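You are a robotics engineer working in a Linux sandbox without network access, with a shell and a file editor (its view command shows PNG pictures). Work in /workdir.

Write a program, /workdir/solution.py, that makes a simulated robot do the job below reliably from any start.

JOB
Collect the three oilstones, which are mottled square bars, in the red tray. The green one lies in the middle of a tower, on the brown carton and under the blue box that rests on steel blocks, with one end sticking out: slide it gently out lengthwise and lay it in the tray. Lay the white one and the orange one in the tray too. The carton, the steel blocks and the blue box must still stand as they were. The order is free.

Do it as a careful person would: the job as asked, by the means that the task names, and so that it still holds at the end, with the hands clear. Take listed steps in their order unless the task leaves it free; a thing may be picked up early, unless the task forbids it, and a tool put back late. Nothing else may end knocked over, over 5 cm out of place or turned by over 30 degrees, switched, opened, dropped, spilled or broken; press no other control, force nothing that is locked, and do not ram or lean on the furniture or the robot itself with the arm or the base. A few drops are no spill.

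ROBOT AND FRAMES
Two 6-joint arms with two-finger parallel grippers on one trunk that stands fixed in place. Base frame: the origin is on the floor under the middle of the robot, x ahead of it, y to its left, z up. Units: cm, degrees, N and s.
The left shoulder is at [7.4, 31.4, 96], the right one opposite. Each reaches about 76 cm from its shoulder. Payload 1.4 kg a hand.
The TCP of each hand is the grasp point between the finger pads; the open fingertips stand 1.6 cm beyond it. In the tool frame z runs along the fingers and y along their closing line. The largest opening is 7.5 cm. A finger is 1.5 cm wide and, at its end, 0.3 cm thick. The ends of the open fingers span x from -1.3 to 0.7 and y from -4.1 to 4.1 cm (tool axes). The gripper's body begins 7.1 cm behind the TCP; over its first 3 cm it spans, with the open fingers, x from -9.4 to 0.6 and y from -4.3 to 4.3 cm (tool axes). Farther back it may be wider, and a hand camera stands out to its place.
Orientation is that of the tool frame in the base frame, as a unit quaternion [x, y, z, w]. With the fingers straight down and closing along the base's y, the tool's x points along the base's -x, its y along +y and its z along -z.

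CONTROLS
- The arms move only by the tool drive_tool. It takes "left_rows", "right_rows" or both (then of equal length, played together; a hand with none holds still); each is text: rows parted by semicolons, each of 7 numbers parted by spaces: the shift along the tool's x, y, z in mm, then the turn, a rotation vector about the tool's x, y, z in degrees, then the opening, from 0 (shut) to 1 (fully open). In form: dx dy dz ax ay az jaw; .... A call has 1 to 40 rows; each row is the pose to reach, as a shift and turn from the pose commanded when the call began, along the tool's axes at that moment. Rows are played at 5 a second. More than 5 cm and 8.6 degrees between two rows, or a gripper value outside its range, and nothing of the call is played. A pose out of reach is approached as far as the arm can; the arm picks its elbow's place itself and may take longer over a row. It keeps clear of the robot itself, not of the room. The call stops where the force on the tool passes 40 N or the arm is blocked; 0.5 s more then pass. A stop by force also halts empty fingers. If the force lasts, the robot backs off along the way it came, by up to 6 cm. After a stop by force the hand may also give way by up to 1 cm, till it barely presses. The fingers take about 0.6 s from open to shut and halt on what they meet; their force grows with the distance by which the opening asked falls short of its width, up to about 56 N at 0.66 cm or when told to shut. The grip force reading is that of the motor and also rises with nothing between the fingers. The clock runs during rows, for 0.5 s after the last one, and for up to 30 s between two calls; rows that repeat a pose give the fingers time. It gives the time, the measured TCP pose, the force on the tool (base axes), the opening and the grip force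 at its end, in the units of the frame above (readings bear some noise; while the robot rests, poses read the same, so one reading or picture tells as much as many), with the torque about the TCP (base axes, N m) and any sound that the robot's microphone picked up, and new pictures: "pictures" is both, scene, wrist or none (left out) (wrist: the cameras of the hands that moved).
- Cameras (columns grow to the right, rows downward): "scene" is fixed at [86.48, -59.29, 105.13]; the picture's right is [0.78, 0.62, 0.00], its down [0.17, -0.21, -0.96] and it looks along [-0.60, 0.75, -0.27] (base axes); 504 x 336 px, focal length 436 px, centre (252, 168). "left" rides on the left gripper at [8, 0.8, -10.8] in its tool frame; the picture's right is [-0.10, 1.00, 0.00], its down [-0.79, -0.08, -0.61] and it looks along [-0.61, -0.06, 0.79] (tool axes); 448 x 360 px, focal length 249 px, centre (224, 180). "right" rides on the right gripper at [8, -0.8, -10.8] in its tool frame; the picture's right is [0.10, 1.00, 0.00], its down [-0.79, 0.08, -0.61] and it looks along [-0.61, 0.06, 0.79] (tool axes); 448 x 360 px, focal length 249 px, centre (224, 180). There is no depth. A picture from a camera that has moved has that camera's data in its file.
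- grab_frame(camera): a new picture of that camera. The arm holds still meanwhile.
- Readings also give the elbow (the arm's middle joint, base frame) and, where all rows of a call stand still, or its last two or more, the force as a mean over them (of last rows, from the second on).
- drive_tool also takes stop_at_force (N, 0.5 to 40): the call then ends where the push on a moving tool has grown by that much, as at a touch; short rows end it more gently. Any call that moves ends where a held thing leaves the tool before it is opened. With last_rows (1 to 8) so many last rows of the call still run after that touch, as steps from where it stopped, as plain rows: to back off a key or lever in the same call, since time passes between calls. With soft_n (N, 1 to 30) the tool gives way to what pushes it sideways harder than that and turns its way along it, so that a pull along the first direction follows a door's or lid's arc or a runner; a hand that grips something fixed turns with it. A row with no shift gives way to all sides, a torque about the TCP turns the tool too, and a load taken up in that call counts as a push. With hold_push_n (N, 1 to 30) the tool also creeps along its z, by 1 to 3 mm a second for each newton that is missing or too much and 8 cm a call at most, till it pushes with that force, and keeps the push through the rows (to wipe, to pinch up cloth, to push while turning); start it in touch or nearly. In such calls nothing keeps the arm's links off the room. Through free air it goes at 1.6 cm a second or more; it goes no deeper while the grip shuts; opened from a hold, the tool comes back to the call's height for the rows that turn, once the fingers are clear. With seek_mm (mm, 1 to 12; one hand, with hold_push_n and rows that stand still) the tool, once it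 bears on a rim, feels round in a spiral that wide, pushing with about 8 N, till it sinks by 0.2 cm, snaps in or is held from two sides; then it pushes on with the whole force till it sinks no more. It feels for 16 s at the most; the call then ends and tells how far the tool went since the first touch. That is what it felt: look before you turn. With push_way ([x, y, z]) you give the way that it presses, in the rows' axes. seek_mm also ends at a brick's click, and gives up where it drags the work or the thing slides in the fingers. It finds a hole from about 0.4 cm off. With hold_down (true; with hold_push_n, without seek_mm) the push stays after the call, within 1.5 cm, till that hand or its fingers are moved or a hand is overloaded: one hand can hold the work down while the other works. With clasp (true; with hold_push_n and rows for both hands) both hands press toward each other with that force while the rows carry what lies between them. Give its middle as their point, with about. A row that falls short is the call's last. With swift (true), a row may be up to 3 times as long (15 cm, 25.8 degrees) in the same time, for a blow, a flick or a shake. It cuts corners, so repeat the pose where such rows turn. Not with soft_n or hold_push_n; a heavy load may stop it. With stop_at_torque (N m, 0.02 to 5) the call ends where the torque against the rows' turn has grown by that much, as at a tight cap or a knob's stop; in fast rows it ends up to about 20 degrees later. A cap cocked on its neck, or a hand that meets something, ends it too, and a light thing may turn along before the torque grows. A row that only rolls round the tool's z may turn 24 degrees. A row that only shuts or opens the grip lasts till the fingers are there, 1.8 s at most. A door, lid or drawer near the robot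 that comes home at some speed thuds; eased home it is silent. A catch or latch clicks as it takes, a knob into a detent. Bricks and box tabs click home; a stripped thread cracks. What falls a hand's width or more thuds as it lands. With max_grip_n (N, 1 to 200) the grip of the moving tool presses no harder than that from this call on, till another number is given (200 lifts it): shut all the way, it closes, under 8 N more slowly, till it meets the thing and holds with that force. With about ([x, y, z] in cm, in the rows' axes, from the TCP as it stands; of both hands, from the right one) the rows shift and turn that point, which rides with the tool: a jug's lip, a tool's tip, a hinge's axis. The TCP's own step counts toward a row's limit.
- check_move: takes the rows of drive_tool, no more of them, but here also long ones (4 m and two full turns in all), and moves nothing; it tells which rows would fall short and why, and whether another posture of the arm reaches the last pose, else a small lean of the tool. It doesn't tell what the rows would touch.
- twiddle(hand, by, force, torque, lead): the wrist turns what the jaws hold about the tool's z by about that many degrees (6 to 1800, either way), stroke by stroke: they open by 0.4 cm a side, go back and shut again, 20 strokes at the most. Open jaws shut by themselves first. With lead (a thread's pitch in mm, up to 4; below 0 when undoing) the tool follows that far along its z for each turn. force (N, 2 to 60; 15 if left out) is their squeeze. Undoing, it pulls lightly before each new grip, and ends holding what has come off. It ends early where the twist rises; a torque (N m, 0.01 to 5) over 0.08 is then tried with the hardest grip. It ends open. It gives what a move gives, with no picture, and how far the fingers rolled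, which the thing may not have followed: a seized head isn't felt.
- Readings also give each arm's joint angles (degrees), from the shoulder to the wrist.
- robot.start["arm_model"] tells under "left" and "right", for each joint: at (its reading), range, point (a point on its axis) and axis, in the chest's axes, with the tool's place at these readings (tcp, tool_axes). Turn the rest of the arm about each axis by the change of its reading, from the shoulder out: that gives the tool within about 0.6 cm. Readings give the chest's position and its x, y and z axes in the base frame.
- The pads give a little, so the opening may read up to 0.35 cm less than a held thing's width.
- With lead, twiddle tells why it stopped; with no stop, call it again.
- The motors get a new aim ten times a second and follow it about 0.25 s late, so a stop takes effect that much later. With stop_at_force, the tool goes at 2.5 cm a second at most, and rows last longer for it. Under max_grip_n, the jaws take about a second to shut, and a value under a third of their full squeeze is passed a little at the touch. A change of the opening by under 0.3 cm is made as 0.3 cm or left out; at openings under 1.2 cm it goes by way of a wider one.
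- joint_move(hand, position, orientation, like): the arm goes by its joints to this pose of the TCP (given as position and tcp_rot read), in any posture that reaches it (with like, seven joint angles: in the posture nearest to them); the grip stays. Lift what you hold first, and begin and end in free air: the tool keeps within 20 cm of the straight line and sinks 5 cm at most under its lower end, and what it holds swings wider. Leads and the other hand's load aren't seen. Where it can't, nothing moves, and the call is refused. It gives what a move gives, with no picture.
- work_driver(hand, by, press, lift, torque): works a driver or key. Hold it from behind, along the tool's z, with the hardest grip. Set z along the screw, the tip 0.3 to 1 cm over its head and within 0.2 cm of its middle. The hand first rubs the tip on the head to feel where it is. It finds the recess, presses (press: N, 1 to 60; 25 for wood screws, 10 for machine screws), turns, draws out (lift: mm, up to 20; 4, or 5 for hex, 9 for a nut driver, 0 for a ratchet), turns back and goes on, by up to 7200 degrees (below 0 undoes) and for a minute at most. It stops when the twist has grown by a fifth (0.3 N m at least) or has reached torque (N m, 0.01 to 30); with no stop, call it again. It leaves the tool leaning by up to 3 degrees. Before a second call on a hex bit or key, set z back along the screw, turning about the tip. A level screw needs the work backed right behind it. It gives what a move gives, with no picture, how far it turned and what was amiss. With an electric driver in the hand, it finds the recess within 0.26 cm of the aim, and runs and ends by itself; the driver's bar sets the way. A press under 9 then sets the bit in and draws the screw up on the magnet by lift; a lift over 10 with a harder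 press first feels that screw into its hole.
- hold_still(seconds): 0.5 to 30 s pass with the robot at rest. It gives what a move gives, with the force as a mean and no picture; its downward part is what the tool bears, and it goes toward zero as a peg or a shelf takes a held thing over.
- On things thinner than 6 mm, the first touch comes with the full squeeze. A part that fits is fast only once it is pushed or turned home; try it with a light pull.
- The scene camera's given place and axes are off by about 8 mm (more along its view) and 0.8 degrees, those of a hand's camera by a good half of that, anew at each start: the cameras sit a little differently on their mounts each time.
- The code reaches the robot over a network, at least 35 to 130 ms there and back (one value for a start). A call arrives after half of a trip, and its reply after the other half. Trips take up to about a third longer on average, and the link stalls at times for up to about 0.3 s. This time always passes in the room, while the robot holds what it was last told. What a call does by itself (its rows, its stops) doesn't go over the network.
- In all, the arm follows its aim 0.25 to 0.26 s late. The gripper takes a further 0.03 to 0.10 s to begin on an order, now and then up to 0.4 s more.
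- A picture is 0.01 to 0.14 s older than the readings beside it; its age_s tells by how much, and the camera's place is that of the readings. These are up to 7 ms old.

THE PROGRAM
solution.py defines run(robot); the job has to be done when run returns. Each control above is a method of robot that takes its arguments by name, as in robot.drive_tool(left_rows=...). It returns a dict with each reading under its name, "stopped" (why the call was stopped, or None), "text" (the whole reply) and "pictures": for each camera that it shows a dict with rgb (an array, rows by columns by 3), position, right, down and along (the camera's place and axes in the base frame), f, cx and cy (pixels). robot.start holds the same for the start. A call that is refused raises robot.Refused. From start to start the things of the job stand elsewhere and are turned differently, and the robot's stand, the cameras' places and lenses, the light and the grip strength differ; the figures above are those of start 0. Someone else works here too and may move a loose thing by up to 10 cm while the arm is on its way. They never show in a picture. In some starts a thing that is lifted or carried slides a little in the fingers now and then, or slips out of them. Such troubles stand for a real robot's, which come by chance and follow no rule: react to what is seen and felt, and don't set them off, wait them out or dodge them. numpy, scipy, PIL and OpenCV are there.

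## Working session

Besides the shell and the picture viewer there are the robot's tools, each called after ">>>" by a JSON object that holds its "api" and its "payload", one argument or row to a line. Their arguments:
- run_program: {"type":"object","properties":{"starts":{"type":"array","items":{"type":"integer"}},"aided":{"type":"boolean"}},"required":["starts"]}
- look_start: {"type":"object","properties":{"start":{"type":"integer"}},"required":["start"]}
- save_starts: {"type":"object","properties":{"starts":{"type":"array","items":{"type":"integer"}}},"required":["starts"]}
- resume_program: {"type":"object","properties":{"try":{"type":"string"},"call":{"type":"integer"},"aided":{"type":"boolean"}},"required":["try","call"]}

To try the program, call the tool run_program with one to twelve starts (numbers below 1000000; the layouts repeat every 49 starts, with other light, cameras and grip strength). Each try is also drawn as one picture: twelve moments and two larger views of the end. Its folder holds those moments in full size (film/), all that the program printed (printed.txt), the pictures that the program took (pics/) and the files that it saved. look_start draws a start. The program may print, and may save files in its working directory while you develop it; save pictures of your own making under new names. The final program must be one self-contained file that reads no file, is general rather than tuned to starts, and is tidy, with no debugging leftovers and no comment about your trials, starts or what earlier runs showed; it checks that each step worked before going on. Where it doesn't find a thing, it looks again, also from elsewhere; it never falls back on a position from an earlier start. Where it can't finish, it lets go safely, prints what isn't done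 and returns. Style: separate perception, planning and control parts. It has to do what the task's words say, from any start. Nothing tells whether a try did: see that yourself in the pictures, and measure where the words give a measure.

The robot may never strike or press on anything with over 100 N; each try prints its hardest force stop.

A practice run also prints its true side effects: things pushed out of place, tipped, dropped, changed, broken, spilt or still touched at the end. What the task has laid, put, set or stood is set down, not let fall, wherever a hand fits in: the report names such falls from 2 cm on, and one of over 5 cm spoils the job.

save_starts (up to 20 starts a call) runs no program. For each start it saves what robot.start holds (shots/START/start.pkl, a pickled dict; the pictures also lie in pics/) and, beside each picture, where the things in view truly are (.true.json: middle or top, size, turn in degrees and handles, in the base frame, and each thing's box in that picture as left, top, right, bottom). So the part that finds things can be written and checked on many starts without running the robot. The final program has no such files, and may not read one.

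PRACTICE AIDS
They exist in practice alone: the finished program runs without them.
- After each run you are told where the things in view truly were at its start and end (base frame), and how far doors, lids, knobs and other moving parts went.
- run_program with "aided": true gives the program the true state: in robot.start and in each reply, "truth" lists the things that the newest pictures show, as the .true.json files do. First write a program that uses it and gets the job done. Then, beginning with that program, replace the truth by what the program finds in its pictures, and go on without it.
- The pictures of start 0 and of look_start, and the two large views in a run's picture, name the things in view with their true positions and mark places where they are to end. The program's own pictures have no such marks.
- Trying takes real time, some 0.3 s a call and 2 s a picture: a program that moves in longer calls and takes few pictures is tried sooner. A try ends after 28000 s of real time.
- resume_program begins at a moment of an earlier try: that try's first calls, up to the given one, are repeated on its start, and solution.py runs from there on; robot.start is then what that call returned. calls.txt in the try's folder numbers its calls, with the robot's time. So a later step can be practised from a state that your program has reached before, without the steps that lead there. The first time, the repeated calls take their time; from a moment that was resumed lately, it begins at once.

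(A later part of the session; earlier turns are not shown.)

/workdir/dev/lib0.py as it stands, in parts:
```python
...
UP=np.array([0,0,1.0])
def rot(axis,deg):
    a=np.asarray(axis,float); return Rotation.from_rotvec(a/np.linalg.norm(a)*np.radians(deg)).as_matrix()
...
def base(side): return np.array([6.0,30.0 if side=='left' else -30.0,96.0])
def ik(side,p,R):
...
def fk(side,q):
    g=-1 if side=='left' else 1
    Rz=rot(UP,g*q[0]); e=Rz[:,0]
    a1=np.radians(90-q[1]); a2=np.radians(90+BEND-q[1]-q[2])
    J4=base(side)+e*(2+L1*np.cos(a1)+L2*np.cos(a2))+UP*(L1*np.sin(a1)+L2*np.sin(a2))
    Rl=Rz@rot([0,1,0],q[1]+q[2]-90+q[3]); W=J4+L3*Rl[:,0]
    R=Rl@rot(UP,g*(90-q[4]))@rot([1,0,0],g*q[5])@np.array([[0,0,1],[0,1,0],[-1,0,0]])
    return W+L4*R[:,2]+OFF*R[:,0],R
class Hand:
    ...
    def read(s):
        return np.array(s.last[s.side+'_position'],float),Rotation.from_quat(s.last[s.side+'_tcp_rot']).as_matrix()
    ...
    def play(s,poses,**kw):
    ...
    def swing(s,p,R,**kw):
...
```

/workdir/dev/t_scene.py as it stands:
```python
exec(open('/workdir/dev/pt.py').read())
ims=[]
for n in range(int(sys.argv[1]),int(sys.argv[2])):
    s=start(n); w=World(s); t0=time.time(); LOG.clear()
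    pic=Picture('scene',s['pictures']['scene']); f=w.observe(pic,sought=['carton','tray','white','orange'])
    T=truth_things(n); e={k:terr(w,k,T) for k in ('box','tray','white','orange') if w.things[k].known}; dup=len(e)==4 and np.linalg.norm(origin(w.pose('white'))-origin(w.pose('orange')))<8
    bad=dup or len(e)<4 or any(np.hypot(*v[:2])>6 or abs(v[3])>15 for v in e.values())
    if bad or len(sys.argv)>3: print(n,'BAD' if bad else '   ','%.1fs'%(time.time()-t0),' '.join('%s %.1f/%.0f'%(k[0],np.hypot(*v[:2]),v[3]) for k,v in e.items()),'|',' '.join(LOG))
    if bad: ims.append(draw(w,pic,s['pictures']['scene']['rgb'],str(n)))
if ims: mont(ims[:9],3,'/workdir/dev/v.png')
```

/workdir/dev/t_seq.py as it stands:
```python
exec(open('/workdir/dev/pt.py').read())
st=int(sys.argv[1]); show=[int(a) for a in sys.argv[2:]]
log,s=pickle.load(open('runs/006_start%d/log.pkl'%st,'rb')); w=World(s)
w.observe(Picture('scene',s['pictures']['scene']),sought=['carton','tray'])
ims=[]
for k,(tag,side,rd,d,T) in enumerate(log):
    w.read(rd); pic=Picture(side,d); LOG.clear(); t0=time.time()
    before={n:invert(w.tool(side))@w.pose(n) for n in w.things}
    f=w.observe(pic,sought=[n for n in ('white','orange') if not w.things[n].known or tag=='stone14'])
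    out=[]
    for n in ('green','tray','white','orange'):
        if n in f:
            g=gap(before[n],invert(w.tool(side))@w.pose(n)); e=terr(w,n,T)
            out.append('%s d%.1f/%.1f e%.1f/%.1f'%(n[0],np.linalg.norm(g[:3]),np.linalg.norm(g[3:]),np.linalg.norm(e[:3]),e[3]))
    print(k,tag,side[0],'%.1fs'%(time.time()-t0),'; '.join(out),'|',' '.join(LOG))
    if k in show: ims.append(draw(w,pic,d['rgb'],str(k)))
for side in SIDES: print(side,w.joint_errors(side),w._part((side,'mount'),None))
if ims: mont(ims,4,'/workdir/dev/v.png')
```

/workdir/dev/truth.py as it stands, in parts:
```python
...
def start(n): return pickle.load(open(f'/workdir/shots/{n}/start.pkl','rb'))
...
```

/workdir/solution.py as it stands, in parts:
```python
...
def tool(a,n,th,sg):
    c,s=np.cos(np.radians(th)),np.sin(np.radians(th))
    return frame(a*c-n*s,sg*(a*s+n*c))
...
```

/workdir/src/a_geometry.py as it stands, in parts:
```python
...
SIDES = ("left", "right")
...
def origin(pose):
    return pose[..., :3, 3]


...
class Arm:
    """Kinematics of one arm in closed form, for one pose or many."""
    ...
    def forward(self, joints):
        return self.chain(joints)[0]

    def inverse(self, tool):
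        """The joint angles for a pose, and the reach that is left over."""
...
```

View /workdir/dev/v.png

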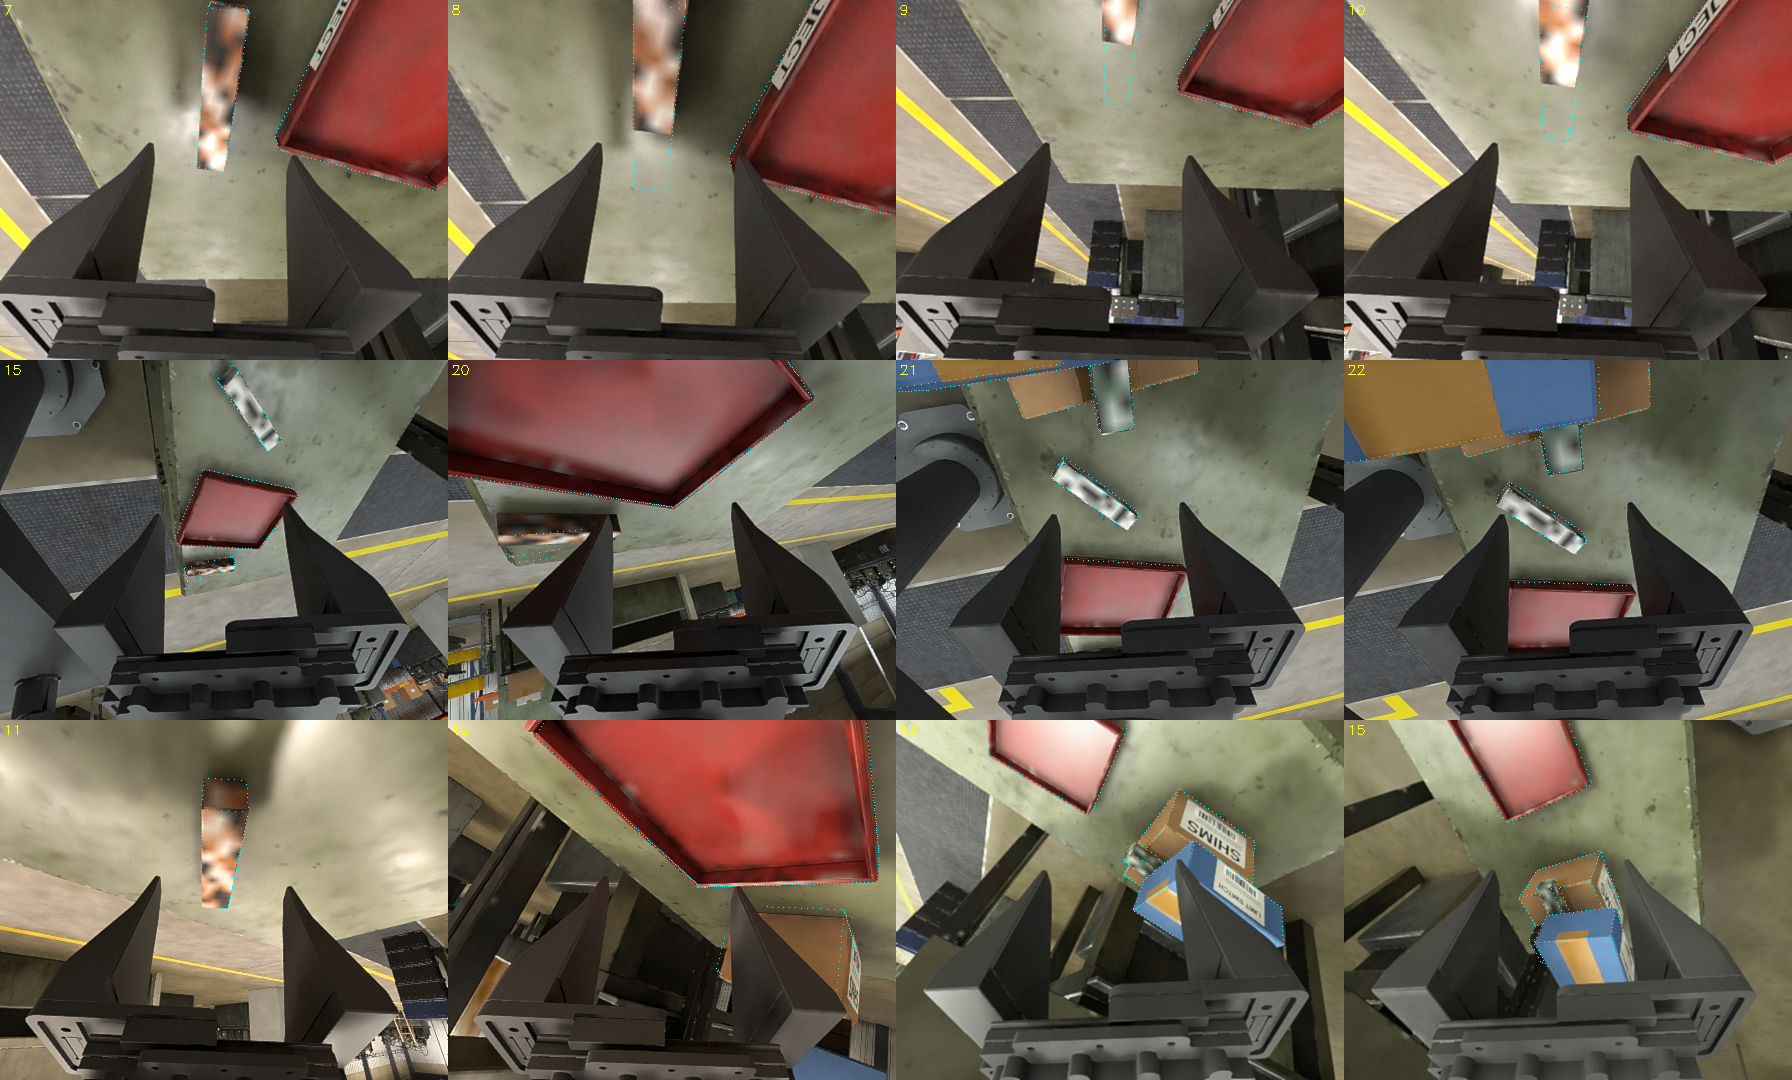

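```bash
cd /workdir
cat > dev/e4.py <<'E'
def run(robot):
    np.set_printoptions(precision=2,suppress=True,linewidth=150)
    H={s:Hand(robot,s) for s in ('left','right')}; log=[]
    def rec(h,tag):
        log.append((tag,h.side,ik(h.side,h.p,h.R)[0],ik(h.side,*h.read())[0],{k:v for k,v in h.last.items() if k not in('pictures','text')}))
    for side,h in H.items():
        sg=1 if side=='left' else -1
        for r,th in ((32,88),(50,60)):
            e=rot(UP,sg*35)[:,0] if side=='right' else rot(UP,50)[:,0]
            p=base(side)*[1,1,0]+e*r+UP*99
            h.swing(p,tool(e,UP,th,-1)); q0=ik(side,h.p,h.R)[0]; rec(h,'home')
            q=q0.copy()
            for d in (3,3,0,-0.3,-0.3,-0.3,-0.3,-0.3,-0.3,-0.3,-0.3,-3,-3,0,1,1,1,1):
                q=q+d*np.array([1,-0.6,1,-1,1,1]); h.play([fk(side,q)]*1); rec(h,d)
            for j in range(6):
                for d in (-3,3):
                    q[j]+=d; h.play([fk(side,q)]); rec(h,'j%d%+d'%(j,d))
        p=np.array([24,45*sg,98.]); e=(p-base(side))*[1,1,0]; h.swing(p,tool(e/np.linalg.norm(e),UP,88,-1))
    pickle.dump((log,robot.start),open('log.pkl','wb'))
E
cat dev/lib0.py dev/e4.py > solution.py
python3 - <<'E'
import sys; sys.path.insert(0,'/workdir/dev')
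import lib0
exec(open('/workdir/dev/pt.py').read())
s=start(0); rs=np.random.RandomState(0)
for side in SIDES:
    A=Arm(side,s); q=rs.uniform(-60,60,(5,6))+[0,0,80,0,90,0]
    T=A.forward(q); print(np.abs(A.inverse(T)[0]-q).max(), max(np.abs(lib0.fk(side,a)[0]-origin(t)).max()+np.abs(lib0.fk(side,a)[1]-t[:3,:3]).max() for a,t in zip(q,T)), A.limits.T)
E
```

```text
5.342641884453769e-10 0.013274282120319836 [[-148.  -88.    2.  -88.    2. -118.]
 [ 173.  118.  175.   88.  178.  118.]]
4.218669857891655e-10 0.013524103585367708 [[-148.  -88.    2.  -88.    2. -118.]
 [ 173.  118.  175.   88.  178.  118.]]
```

>>> {"api": "run_program", "payload": {
  "starts": [2,19,31,8],
  "aided": true
}}

```text
start 2: the program crashed; ended at 0 s after 0 calls; force stops 0; side effects: none; picture: runs/007_start2/film.png
truly, at the start (base frame, cm): oilstone middle [49.1, 25.9, 82.2], turned -90.0 degrees; reject tray top [46.9, -9.0, 71.5], turned -19.0 degrees; oilstone middle [46.8, 10.7, 72.2], turned 132.0 degrees; oilstone middle [49.6, -24.5, 72.2], turned 170.0 degrees; spares box middle [44.1, 32.0, 88.0], turned -90.0 degrees; steel block blank middle [44.1, 32.0, 84.0], turned -90.0 degrees; reject tray middle [46.9, -9.0, 72.2], turned -19.0 degrees; steel block blank middle [44.1, 32.0, 82.0], turned -90.0 degrees; steel block blank middle [53.1, 32.0, 84.0], turned -90.0 degrees; steel block blank middle [53.1, 32.0, 82.0], turned -90.0 degrees; carton middle [48.6, 30.0, 76.0], turned -85.0 degrees
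truly, at the end (base frame, cm): oilstone middle [49.1, 25.9, 82.2], turned -90.0 degrees; reject tray top [46.9, -9.0, 71.5], turned -19.0 degrees; oilstone middle [46.8, 10.7, 72.2], turned 132.0 degrees; oilstone middle [49.6, -24.5, 72.2], turned 170.0 degrees; spares box middle [44.1, 32.0, 88.0], turned -90.0 degrees; steel block blank middle [44.1, 32.0, 84.0], turned -90.0 degrees; reject tray middle [46.9, -9.0, 72.2], turned -19.0 degrees; steel block blank middle [44.1, 32.0, 82.0], turned -90.0 degrees; steel block blank middle [53.1, 32.0, 84.0], turned -90.0 degrees; steel block blank middle [53.1, 32.0, 82.0], turned -90.0 degrees; carton middle [48.6, 30.0, 76.0], turned -85.0 degrees
Traceback (most recent call last):
  File "solution.py", line 81, in run
    h.swing(p,tool(e,UP,th,-1)); q0=ik(side,h.p,h.R)[0]; rec(h,'home')
              ^^^^
NameError: name 'tool' is not defined. Did you mean: 'bool'?

start 19: the program crashed; ended at 0 s after 0 calls; force stops 0; side effects: none; picture: runs/007_start19/film.png
truly, at the start (base frame, cm): oilstone middle [58.1, 25.9, 82.2], turned -90.0 degrees; reject tray top [58.6, 0.8, 71.5], turned 96.0 degrees; oilstone middle [40.0, -0.8, 72.2], turned 176.0 degrees; oilstone middle [49.7, -24.6, 72.2], turned -52.0 degrees; spares box middle [53.1, 32.0, 88.0], turned -90.0 degrees; steel block blank middle [53.1, 32.0, 84.0], turned -90.0 degrees; steel block blank middle [53.1, 32.0, 82.0], turned -90.0 degrees; steel block blank middle [62.1, 32.0, 84.0], turned -90.0 degrees; steel block blank middle [62.1, 32.0, 82.0], turned -90.0 degrees; carton middle [57.6, 30.0, 76.0], turned -85.0 degrees
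truly, at the end (base frame, cm): oilstone middle [58.1, 25.9, 82.2], turned -90.0 degrees; reject tray top [58.6, 0.8, 71.5], turned 96.0 degrees; oilstone middle [40.0, -0.8, 72.2], turned 176.0 degrees; oilstone middle [49.7, -24.6, 72.2], turned -52.0 degrees; spares box middle [53.1, 32.0, 88.0], turned -90.0 degrees; steel block blank middle [53.1, 32.0, 84.0], turned -90.0 degrees; steel block blank middle [53.1, 32.0, 82.0], turned -90.0 degrees; steel block blank middle [62.1, 32.0, 84.0], turned -90.0 degrees; steel block blank middle [62.1, 32.0, 82.0], turned -90.0 degrees; carton middle [57.6, 30.0, 76.0], turned -85.0 degrees
Traceback (most recent call last):
  File "solution.py", line 81, in run
    h.swing(p,tool(e,UP,th,-1)); q0=ik(side,h.p,h.R)[0]; rec(h,'home')
              ^^^^
NameError: name 'tool' is not defined. Did you mean: 'bool'?

start 31: the program crashed; ended at 0 s after 0 calls; force stops 0; side effects: none; picture: runs/007_start31/film.png
truly, at the start (base frame, cm): oilstone middle [62.9, 30.9, 82.2], turned -90.0 degrees; reject tray top [54.8, -9.1, 71.5], turned -126.0 degrees; oilstone middle [43.9, 11.9, 72.2], turned -89.0 degrees; oilstone middle [61.0, -28.4, 72.2], turned 0.0 degrees; spares box middle [57.9, 37.0, 88.0], turned -90.0 degrees; reject tray middle [54.8, -9.1, 72.2], turned -126.0 degrees; steel block blank middle [57.9, 37.0, 82.0], turned -90.0 degrees; carton middle [62.4, 35.0, 76.0], turned -85.0 degrees; steel block blank middle [66.9, 37.0, 84.0], turned -90.0 degrees
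truly, at the end (base frame, cm): oilstone middle [62.9, 30.9, 82.2], turned -90.0 degrees; reject tray top [54.8, -9.1, 71.5], turned -126.0 degrees; oilstone middle [43.9, 11.9, 72.2], turned -89.0 degrees; oilstone middle [61.0, -28.4, 72.2], turned 0.0 degrees; spares box middle [57.9, 37.0, 88.0], turned -90.0 degrees; reject tray middle [54.8, -9.1, 72.2], turned -126.0 degrees; steel block blank middle [57.9, 37.0, 82.0], turned -90.0 degrees; carton middle [62.4, 35.0, 76.0], turned -85.0 degrees; steel block blank middle [66.9, 37.0, 84.0], turned -90.0 degrees
Traceback (most recent call last):
  File "solution.py", line 81, in run
    h.swing(p,tool(e,UP,th,-1)); q0=ik(side,h.p,h.R)[0]; rec(h,'home')
              ^^^^
NameError: name 'tool' is not defined. Did you mean: 'bool'?

start 8: the program crashed; ended at 0 s after 0 calls; force stops 0; side effects: none; picture: runs/007_start8/film.png
truly, at the start (base frame, cm): oilstone middle [67.6, 20.9, 82.2], turned -90.0 degrees; reject tray top [66.5, -13.4, 71.5], turned -81.0 degrees; oilstone middle [46.9, -0.5, 72.2], turned -39.0 degrees; oilstone middle [66.6, -31.8, 72.2], turned 139.0 degrees; spares box middle [62.6, 27.0, 88.0], turned -90.0 degrees; reject tray middle [66.5, -13.4, 72.2], turned -81.0 degrees; steel block blank middle [62.6, 27.0, 84.0], turned -90.0 degrees; steel block blank middle [62.6, 27.0, 82.0], turned -90.0 degrees
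truly, at the end (base frame, cm): oilstone middle [67.6, 20.9, 82.2], turned -90.0 degrees; reject tray top [66.5, -13.4, 71.5], turned -81.0 degrees; oilstone middle [46.9, -0.5, 72.2], turned -39.0 degrees; oilstone middle [66.6, -31.8, 72.2], turned 139.0 degrees; spares box middle [62.6, 27.0, 88.0], turned -90.0 degrees; reject tray middle [66.5, -13.4, 72.2], turned -81.0 degrees; steel block blank middle [62.6, 27.0, 84.0], turned -90.0 degrees; steel block blank middle [62.6, 27.0, 82.0], turned -90.0 degrees
Traceback (most recent call last):
  File "solution.py", line 81, in run
    h.swing(p,tool(e,UP,th,-1)); q0=ik(side,h.p,h.R)[0]; rec(h,'home')
              ^^^^
NameError: name 'tool' is not defined. Did you mean: 'bool'?
```

```bash
cd /workdir && sed -n '1,5p' dev/e3.py >> dev/lib0.py && cat dev/lib0.py dev/e4.py > solution.py && python3 -c "import solution"
```

```text
(no output)
```

>>> {"api": "run_program", "payload": {
  "starts": [2,19,31],
  "aided": true
}}

```text
start 2: the program ran to its end; ended at 105 s after 126 calls; force stops 0; side effects: none; picture: runs/008_start2/film.png
truly, at the start (base frame, cm): oilstone middle [49.1, 25.9, 82.2], turned -90.0 degrees; reject tray top [46.9, -9.0, 71.5], turned -19.0 degrees; oilstone middle [46.8, 10.7, 72.2], turned 132.0 degrees; oilstone middle [49.6, -24.5, 72.2], turned 170.0 degrees; spares box middle [44.1, 32.0, 88.0], turned -90.0 degrees; steel block blank middle [44.1, 32.0, 84.0], turned -90.0 degrees; reject tray middle [46.9, -9.0, 72.2], turned -19.0 degrees; steel block blank middle [44.1, 32.0, 82.0], turned -90.0 degrees; steel block blank middle [53.1, 32.0, 84.0], turned -90.0 degrees; steel block blank middle [53.1, 32.0, 82.0], turned -90.0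 degrees; carton middle [48.6, 30.0, 76.0], turned -85.0 degrees
truly, at the end (base frame, cm): oilstone middle [49.1, 25.9, 82.2], turned -90.0 degrees; reject tray top [46.9, -9.0, 71.5], turned -19.0 degrees; oilstone middle [46.8, 10.7, 72.2], turned 132.0 degrees; oilstone middle [49.6, -24.5, 72.2], turned 170.0 degrees; spares box middle [44.1, 32.0, 88.0], turned -90.0 degrees; steel block blank middle [44.1, 32.0, 84.0], turned -90.0 degrees; steel block blank middle [44.1, 32.0, 82.0], turned -90.0 degrees; steel block blank middle [53.1, 32.0, 84.0], turned -90.0 degrees; steel block blank middle [53.1, 32.0, 82.0], turned -90.0 degrees; carton middle [48.6, 30.0, 76.0], turned -85.0 degrees

start 19: the program ran to its end; ended at 110 s after 126 calls; force stops 0; side effects: none; picture: runs/008_start19/film.png
truly, at the start (base frame, cm): oilstone middle [58.1, 25.9, 82.2], turned -90.0 degrees; reject tray top [58.6, 0.8, 71.5], turned 96.0 degrees; oilstone middle [40.0, -0.8, 72.2], turned 176.0 degrees; oilstone middle [49.7, -24.6, 72.2], turned -52.0 degrees; spares box middle [53.1, 32.0, 88.0], turned -90.0 degrees; steel block blank middle [53.1, 32.0, 84.0], turned -90.0 degrees; steel block blank middle [53.1, 32.0, 82.0], turned -90.0 degrees; steel block blank middle [62.1, 32.0, 84.0], turned -90.0 degrees; steel block blank middle [62.1, 32.0, 82.0], turned -90.0 degrees; carton middle [57.6, 30.0, 76.0], turned -85.0 degrees
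truly, at the end (base frame, cm): oilstone middle [58.1, 25.9, 82.2], turned -90.0 degrees; reject tray top [58.6, 0.8, 71.5], turned 96.0 degrees; oilstone middle [40.0, -0.8, 72.2], turned 176.0 degrees; oilstone middle [49.7, -24.6, 72.2], turned -52.0 degrees; spares box middle [53.1, 32.0, 88.0], turned -90.0 degrees; steel block blank middle [53.1, 32.0, 84.0], turned -90.0 degrees; steel block blank middle [53.1, 32.0, 82.0], turned -90.0 degrees; steel block blank middle [62.1, 32.0, 84.0], turned -90.0 degrees; carton middle [57.6, 30.0, 76.0], turned -85.0 degrees; steel block blank middle [62.1, 32.0, 82.0], turned -90.0 degrees

start 31: the program ran to its end; ended at 105 s after 126 calls; force stops 0; side effects: none; picture: runs/008_start31/film.png
truly, at the start (base frame, cm): oilstone middle [62.9, 30.9, 82.2], turned -90.0 degrees; reject tray top [54.8, -9.1, 71.5], turned -126.0 degrees; oilstone middle [43.9, 11.9, 72.2], turned -89.0 degrees; oilstone middle [61.0, -28.4, 72.2], turned 0.0 degrees; spares box middle [57.9, 37.0, 88.0], turned -90.0 degrees; reject tray middle [54.8, -9.1, 72.2], turned -126.0 degrees; steel block blank middle [57.9, 37.0, 82.0], turned -90.0 degrees; carton middle [62.4, 35.0, 76.0], turned -85.0 degrees; steel block blank middle [66.9, 37.0, 84.0], turned -90.0 degrees
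truly, at the end (base frame, cm): oilstone middle [62.9, 30.9, 82.2], turned -90.0 degrees; reject tray top [54.8, -9.1, 71.5], turned -126.0 degrees; oilstone middle [43.9, 11.9, 72.2], turned -89.0 degrees; oilstone middle [61.0, -28.4, 72.2], turned 0.0 degrees; spares box middle [57.9, 37.0, 88.0], turned -90.0 degrees; steel block blank middle [57.9, 37.0, 82.0], turned -90.0 degrees
```

```bash
cd /workdir && python3 - <<'E'
import pickle,numpy as np
np.set_printoptions(precision=2,suppress=True,linewidth=170)
log,s=pickle.load(open('runs/008_start2/log.pkl','rb'))
prev=None
for tag,side,qc,qm,rd in log[31:62]:
    print(tag,'cmd-meas',qc-qm,'moved',None if prev is None else qm-prev); prev=qm
for st in (2,19,31):
    log,s=pickle.load(open(f'runs/008_start{st}/log.pkl','rb'))
    for b in range(4):
        L=log[31*b:31*b+31]; sg=np.array([1,-1,1,-1,1,1])
        up=np.mean([L[i][2]-L[i][3] for i in (1,2)],0); dn=np.mean([L[i][2]-L[i][3] for i in (12,13)],0)
        print(st,L[0][1],'band',(up-dn)/2*sg,'bias',(up+dn)/2)
E
```

```text
home cmd-meas [-0.16  0.59 -0.43 -0.67 -0.51 -0.08] moved None
3 cmd-meas [ 0.27 -0.87 -0.15 -0.26  0.45  0.5 ] moved [ 2.57 -0.35  2.72 -3.41  2.04  2.43]
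3 cmd-meas [ 0.28 -0.8   0.24 -0.5   0.51  0.36] moved [ 2.99 -1.87  2.61 -2.77  2.94  3.14]
0 cmd-meas [ 0.27 -0.82  0.23 -0.49  0.64  0.41] moved [ 0.01  0.02  0.01 -0.   -0.12 -0.06]
-0.3 cmd-meas [ 0.07 -0.64 -0.02 -0.26  0.36  0.1 ] moved [-0.1   0.   -0.05  0.06 -0.03  0.02]
-0.3 cmd-meas [-0.07 -0.52 -0.28 -0.02  0.11 -0.06] moved [-0.17  0.06 -0.03  0.07 -0.05 -0.15]
-0.3 cmd-meas [-0.09 -0.3  -0.6   0.29 -0.08 -0.27] moved [-0.28 -0.04  0.02 -0.01 -0.1  -0.09]
-0.3 cmd-meas [-0.02 -0.   -0.87  0.53  0.   -0.15] moved [-0.37 -0.12 -0.03  0.06 -0.38 -0.42]
-0.3 cmd-meas [-0.19  0.03 -0.84  0.55 -0.26 -0.33] moved [-0.14  0.15 -0.33  0.28 -0.04 -0.12]
-0.3 cmd-meas [-0.18  0.23 -0.87  0.48 -0.37 -0.12] moved [-0.3  -0.02 -0.27  0.37 -0.19 -0.51]
-0.3 cmd-meas [-0.2   0.52 -1.36  1.02 -0.58 -0.15] moved [-0.28 -0.11  0.19 -0.24 -0.09 -0.26]
-0.3 cmd-meas [-0.23  0.56 -0.45  0.41 -0.42 -0.21] moved [-0.27  0.14 -1.21  0.91 -0.46 -0.25]
-3 cmd-meas [-0.07  0.53 -0.33  0.21 -0.51 -0.4 ] moved [-3.16  1.84 -3.12  3.2  -2.92 -2.81]
-3 cmd-meas [-0.15  0.37 -0.02 -0.12 -0.33 -0.26] moved [-2.92  1.96 -3.31  3.33 -3.18 -3.13]
0 cmd-meas [-0.05  0.49 -0.07 -0.05 -0.36 -0.27] moved [-0.1  -0.12  0.05 -0.07  0.03  0.01]
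1 cmd-meas [ 0.36  0.08  0.42 -0.34  0.42  0.25] moved [ 0.59 -0.19  0.5  -0.71  0.22  0.48]
1 cmd-meas [ 0.22 -0.65  0.62 -0.59  0.49  0.25] moved [ 1.14  0.13  0.8  -0.75  0.93  1.  ]
1 cmd-meas [ 0.15 -0.97  0.54 -0.3   0.42  0.3 ] moved [ 1.07 -0.29  1.08 -1.3   1.07  0.95]
1 cmd-meas [ 0.06 -1.04  0.51 -0.48  0.29  0.57] moved [ 1.1  -0.52  1.04 -0.81  1.14  0.73]
j0-3 cmd-meas [-0.23 -0.9   0.37 -0.56  0.22  0.17] moved [-2.71 -0.14  0.13  0.07  0.07  0.4 ]
j0+3 cmd-meas [-0.1  -0.93  0.43 -0.44 -0.13 -0.01] moved [ 2.87  0.03 -0.06 -0.11  0.34  0.17]
j1-3 cmd-meas [-0.03 -0.65 -0.01 -0.09 -0.05 -0.05] moved [-0.07 -3.28  0.44 -0.36 -0.08  0.04]
j1+3 cmd-meas [ 0.02  1.12 -0.11  0.01  0.1  -0.02] moved [-0.05  1.23  0.1  -0.1  -0.15 -0.03]
j2-3 cmd-meas [ 0.03  0.2  -0.11 -0.4  -0.07  0.08] moved [-0.02  0.92 -2.99  0.42  0.17 -0.1 ]
j2+3 cmd-meas [-0.05  0.25  0.2  -0.   -0.04 -0.  ] moved [ 0.08 -0.05  2.69 -0.4  -0.03  0.09]
j3-3 cmd-meas [-0.01  0.18  0.12 -0.5  -0.01  0.14] moved [-0.04  0.07  0.07 -2.5  -0.02 -0.14]
j3+3 cmd-meas [ 0.1   0.19 -0.35  0.87 -0.01 -0.01] moved [-0.11 -0.01  0.47  1.63 -0.    0.15]
j4-3 cmd-meas [-0.1   0.29 -0.58  0.61 -0.62  0.07] moved [ 0.2  -0.1   0.23  0.27 -2.39 -0.08]
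j4+3 cmd-meas [ 0.01 -0.02  0.44 -0.52  0.38 -0.02] moved [-0.11  0.31 -1.01  1.12  2.    0.09]
j5-3 cmd-meas [ 0.01  0.14  0.29 -0.32  0.25  0.  ] moved [ 0.   -0.16  0.15 -0.19  0.13 -3.02]
j5+3 cmd-meas [-0.09  0.    0.49 -0.36 -0.08  0.39] moved [ 0.09  0.13 -0.2   0.04  0.33  2.61]
2 left band [0.26 0.59 0.48 0.36 0.56 0.41] bias [ 0.06  0.04 -0.13  0.1   0.15  0.21]
2 left band [0.19 0.64 0.11 0.21 0.45 0.38] bias [ 0.08 -0.19 -0.07 -0.17  0.03  0.05]
2 right band [0.19 0.69 0.5  0.35 0.32 0.21] bias [ 0.19 -0.01 -0.22  0.16  0.18 -0.01]
2 right band [0.15 0.91 0.71 0.57 0.37 0.37] bias [ 0.15 -0.31  0.13 -0.07  0.08  0.1 ]
19 left band [0.06 0.37 0.13 0.09 0.39 0.32] bias [-0.04  0.06  0.19 -0.17  0.01 -0.14]
19 left band [0.08 0.51 0.02 0.2  0.32 0.22] bias [ 0.03 -0.27  0.13 -0.01  0.01  0.06]
19 right band [0.22 0.31 0.17 0.29 0.4  0.32] bias [ 0.12  0.04 -0.52  0.26 -0.03 -0.02]
19 right band [0.16 0.98 0.78 0.67 0.33 0.31] bias [ 0.18 -0.07 -0.34  0.24 -0.16  0.02]
31 left band [0.25 0.61 0.48 0.35 0.47 0.35] bias [ 0.04 -0.   -0.26  0.2   0.08  0.1 ]
31 left band [0.16 0.96 0.75 0.62 0.31 0.21] bias [ 0.14 -0.43  0.39 -0.22  0.11  0.09]
31 right band [0.1  0.59 0.61 0.41 0.48 0.16] bias [ 0.    0.26 -0.37  0.16  0.07  0.02]
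31 right band [0.13 0.9  0.61 0.51 0.39 0.3 ] bias [ 0.17 -0.26  0.24 -0.11  0.25  0.12]
```

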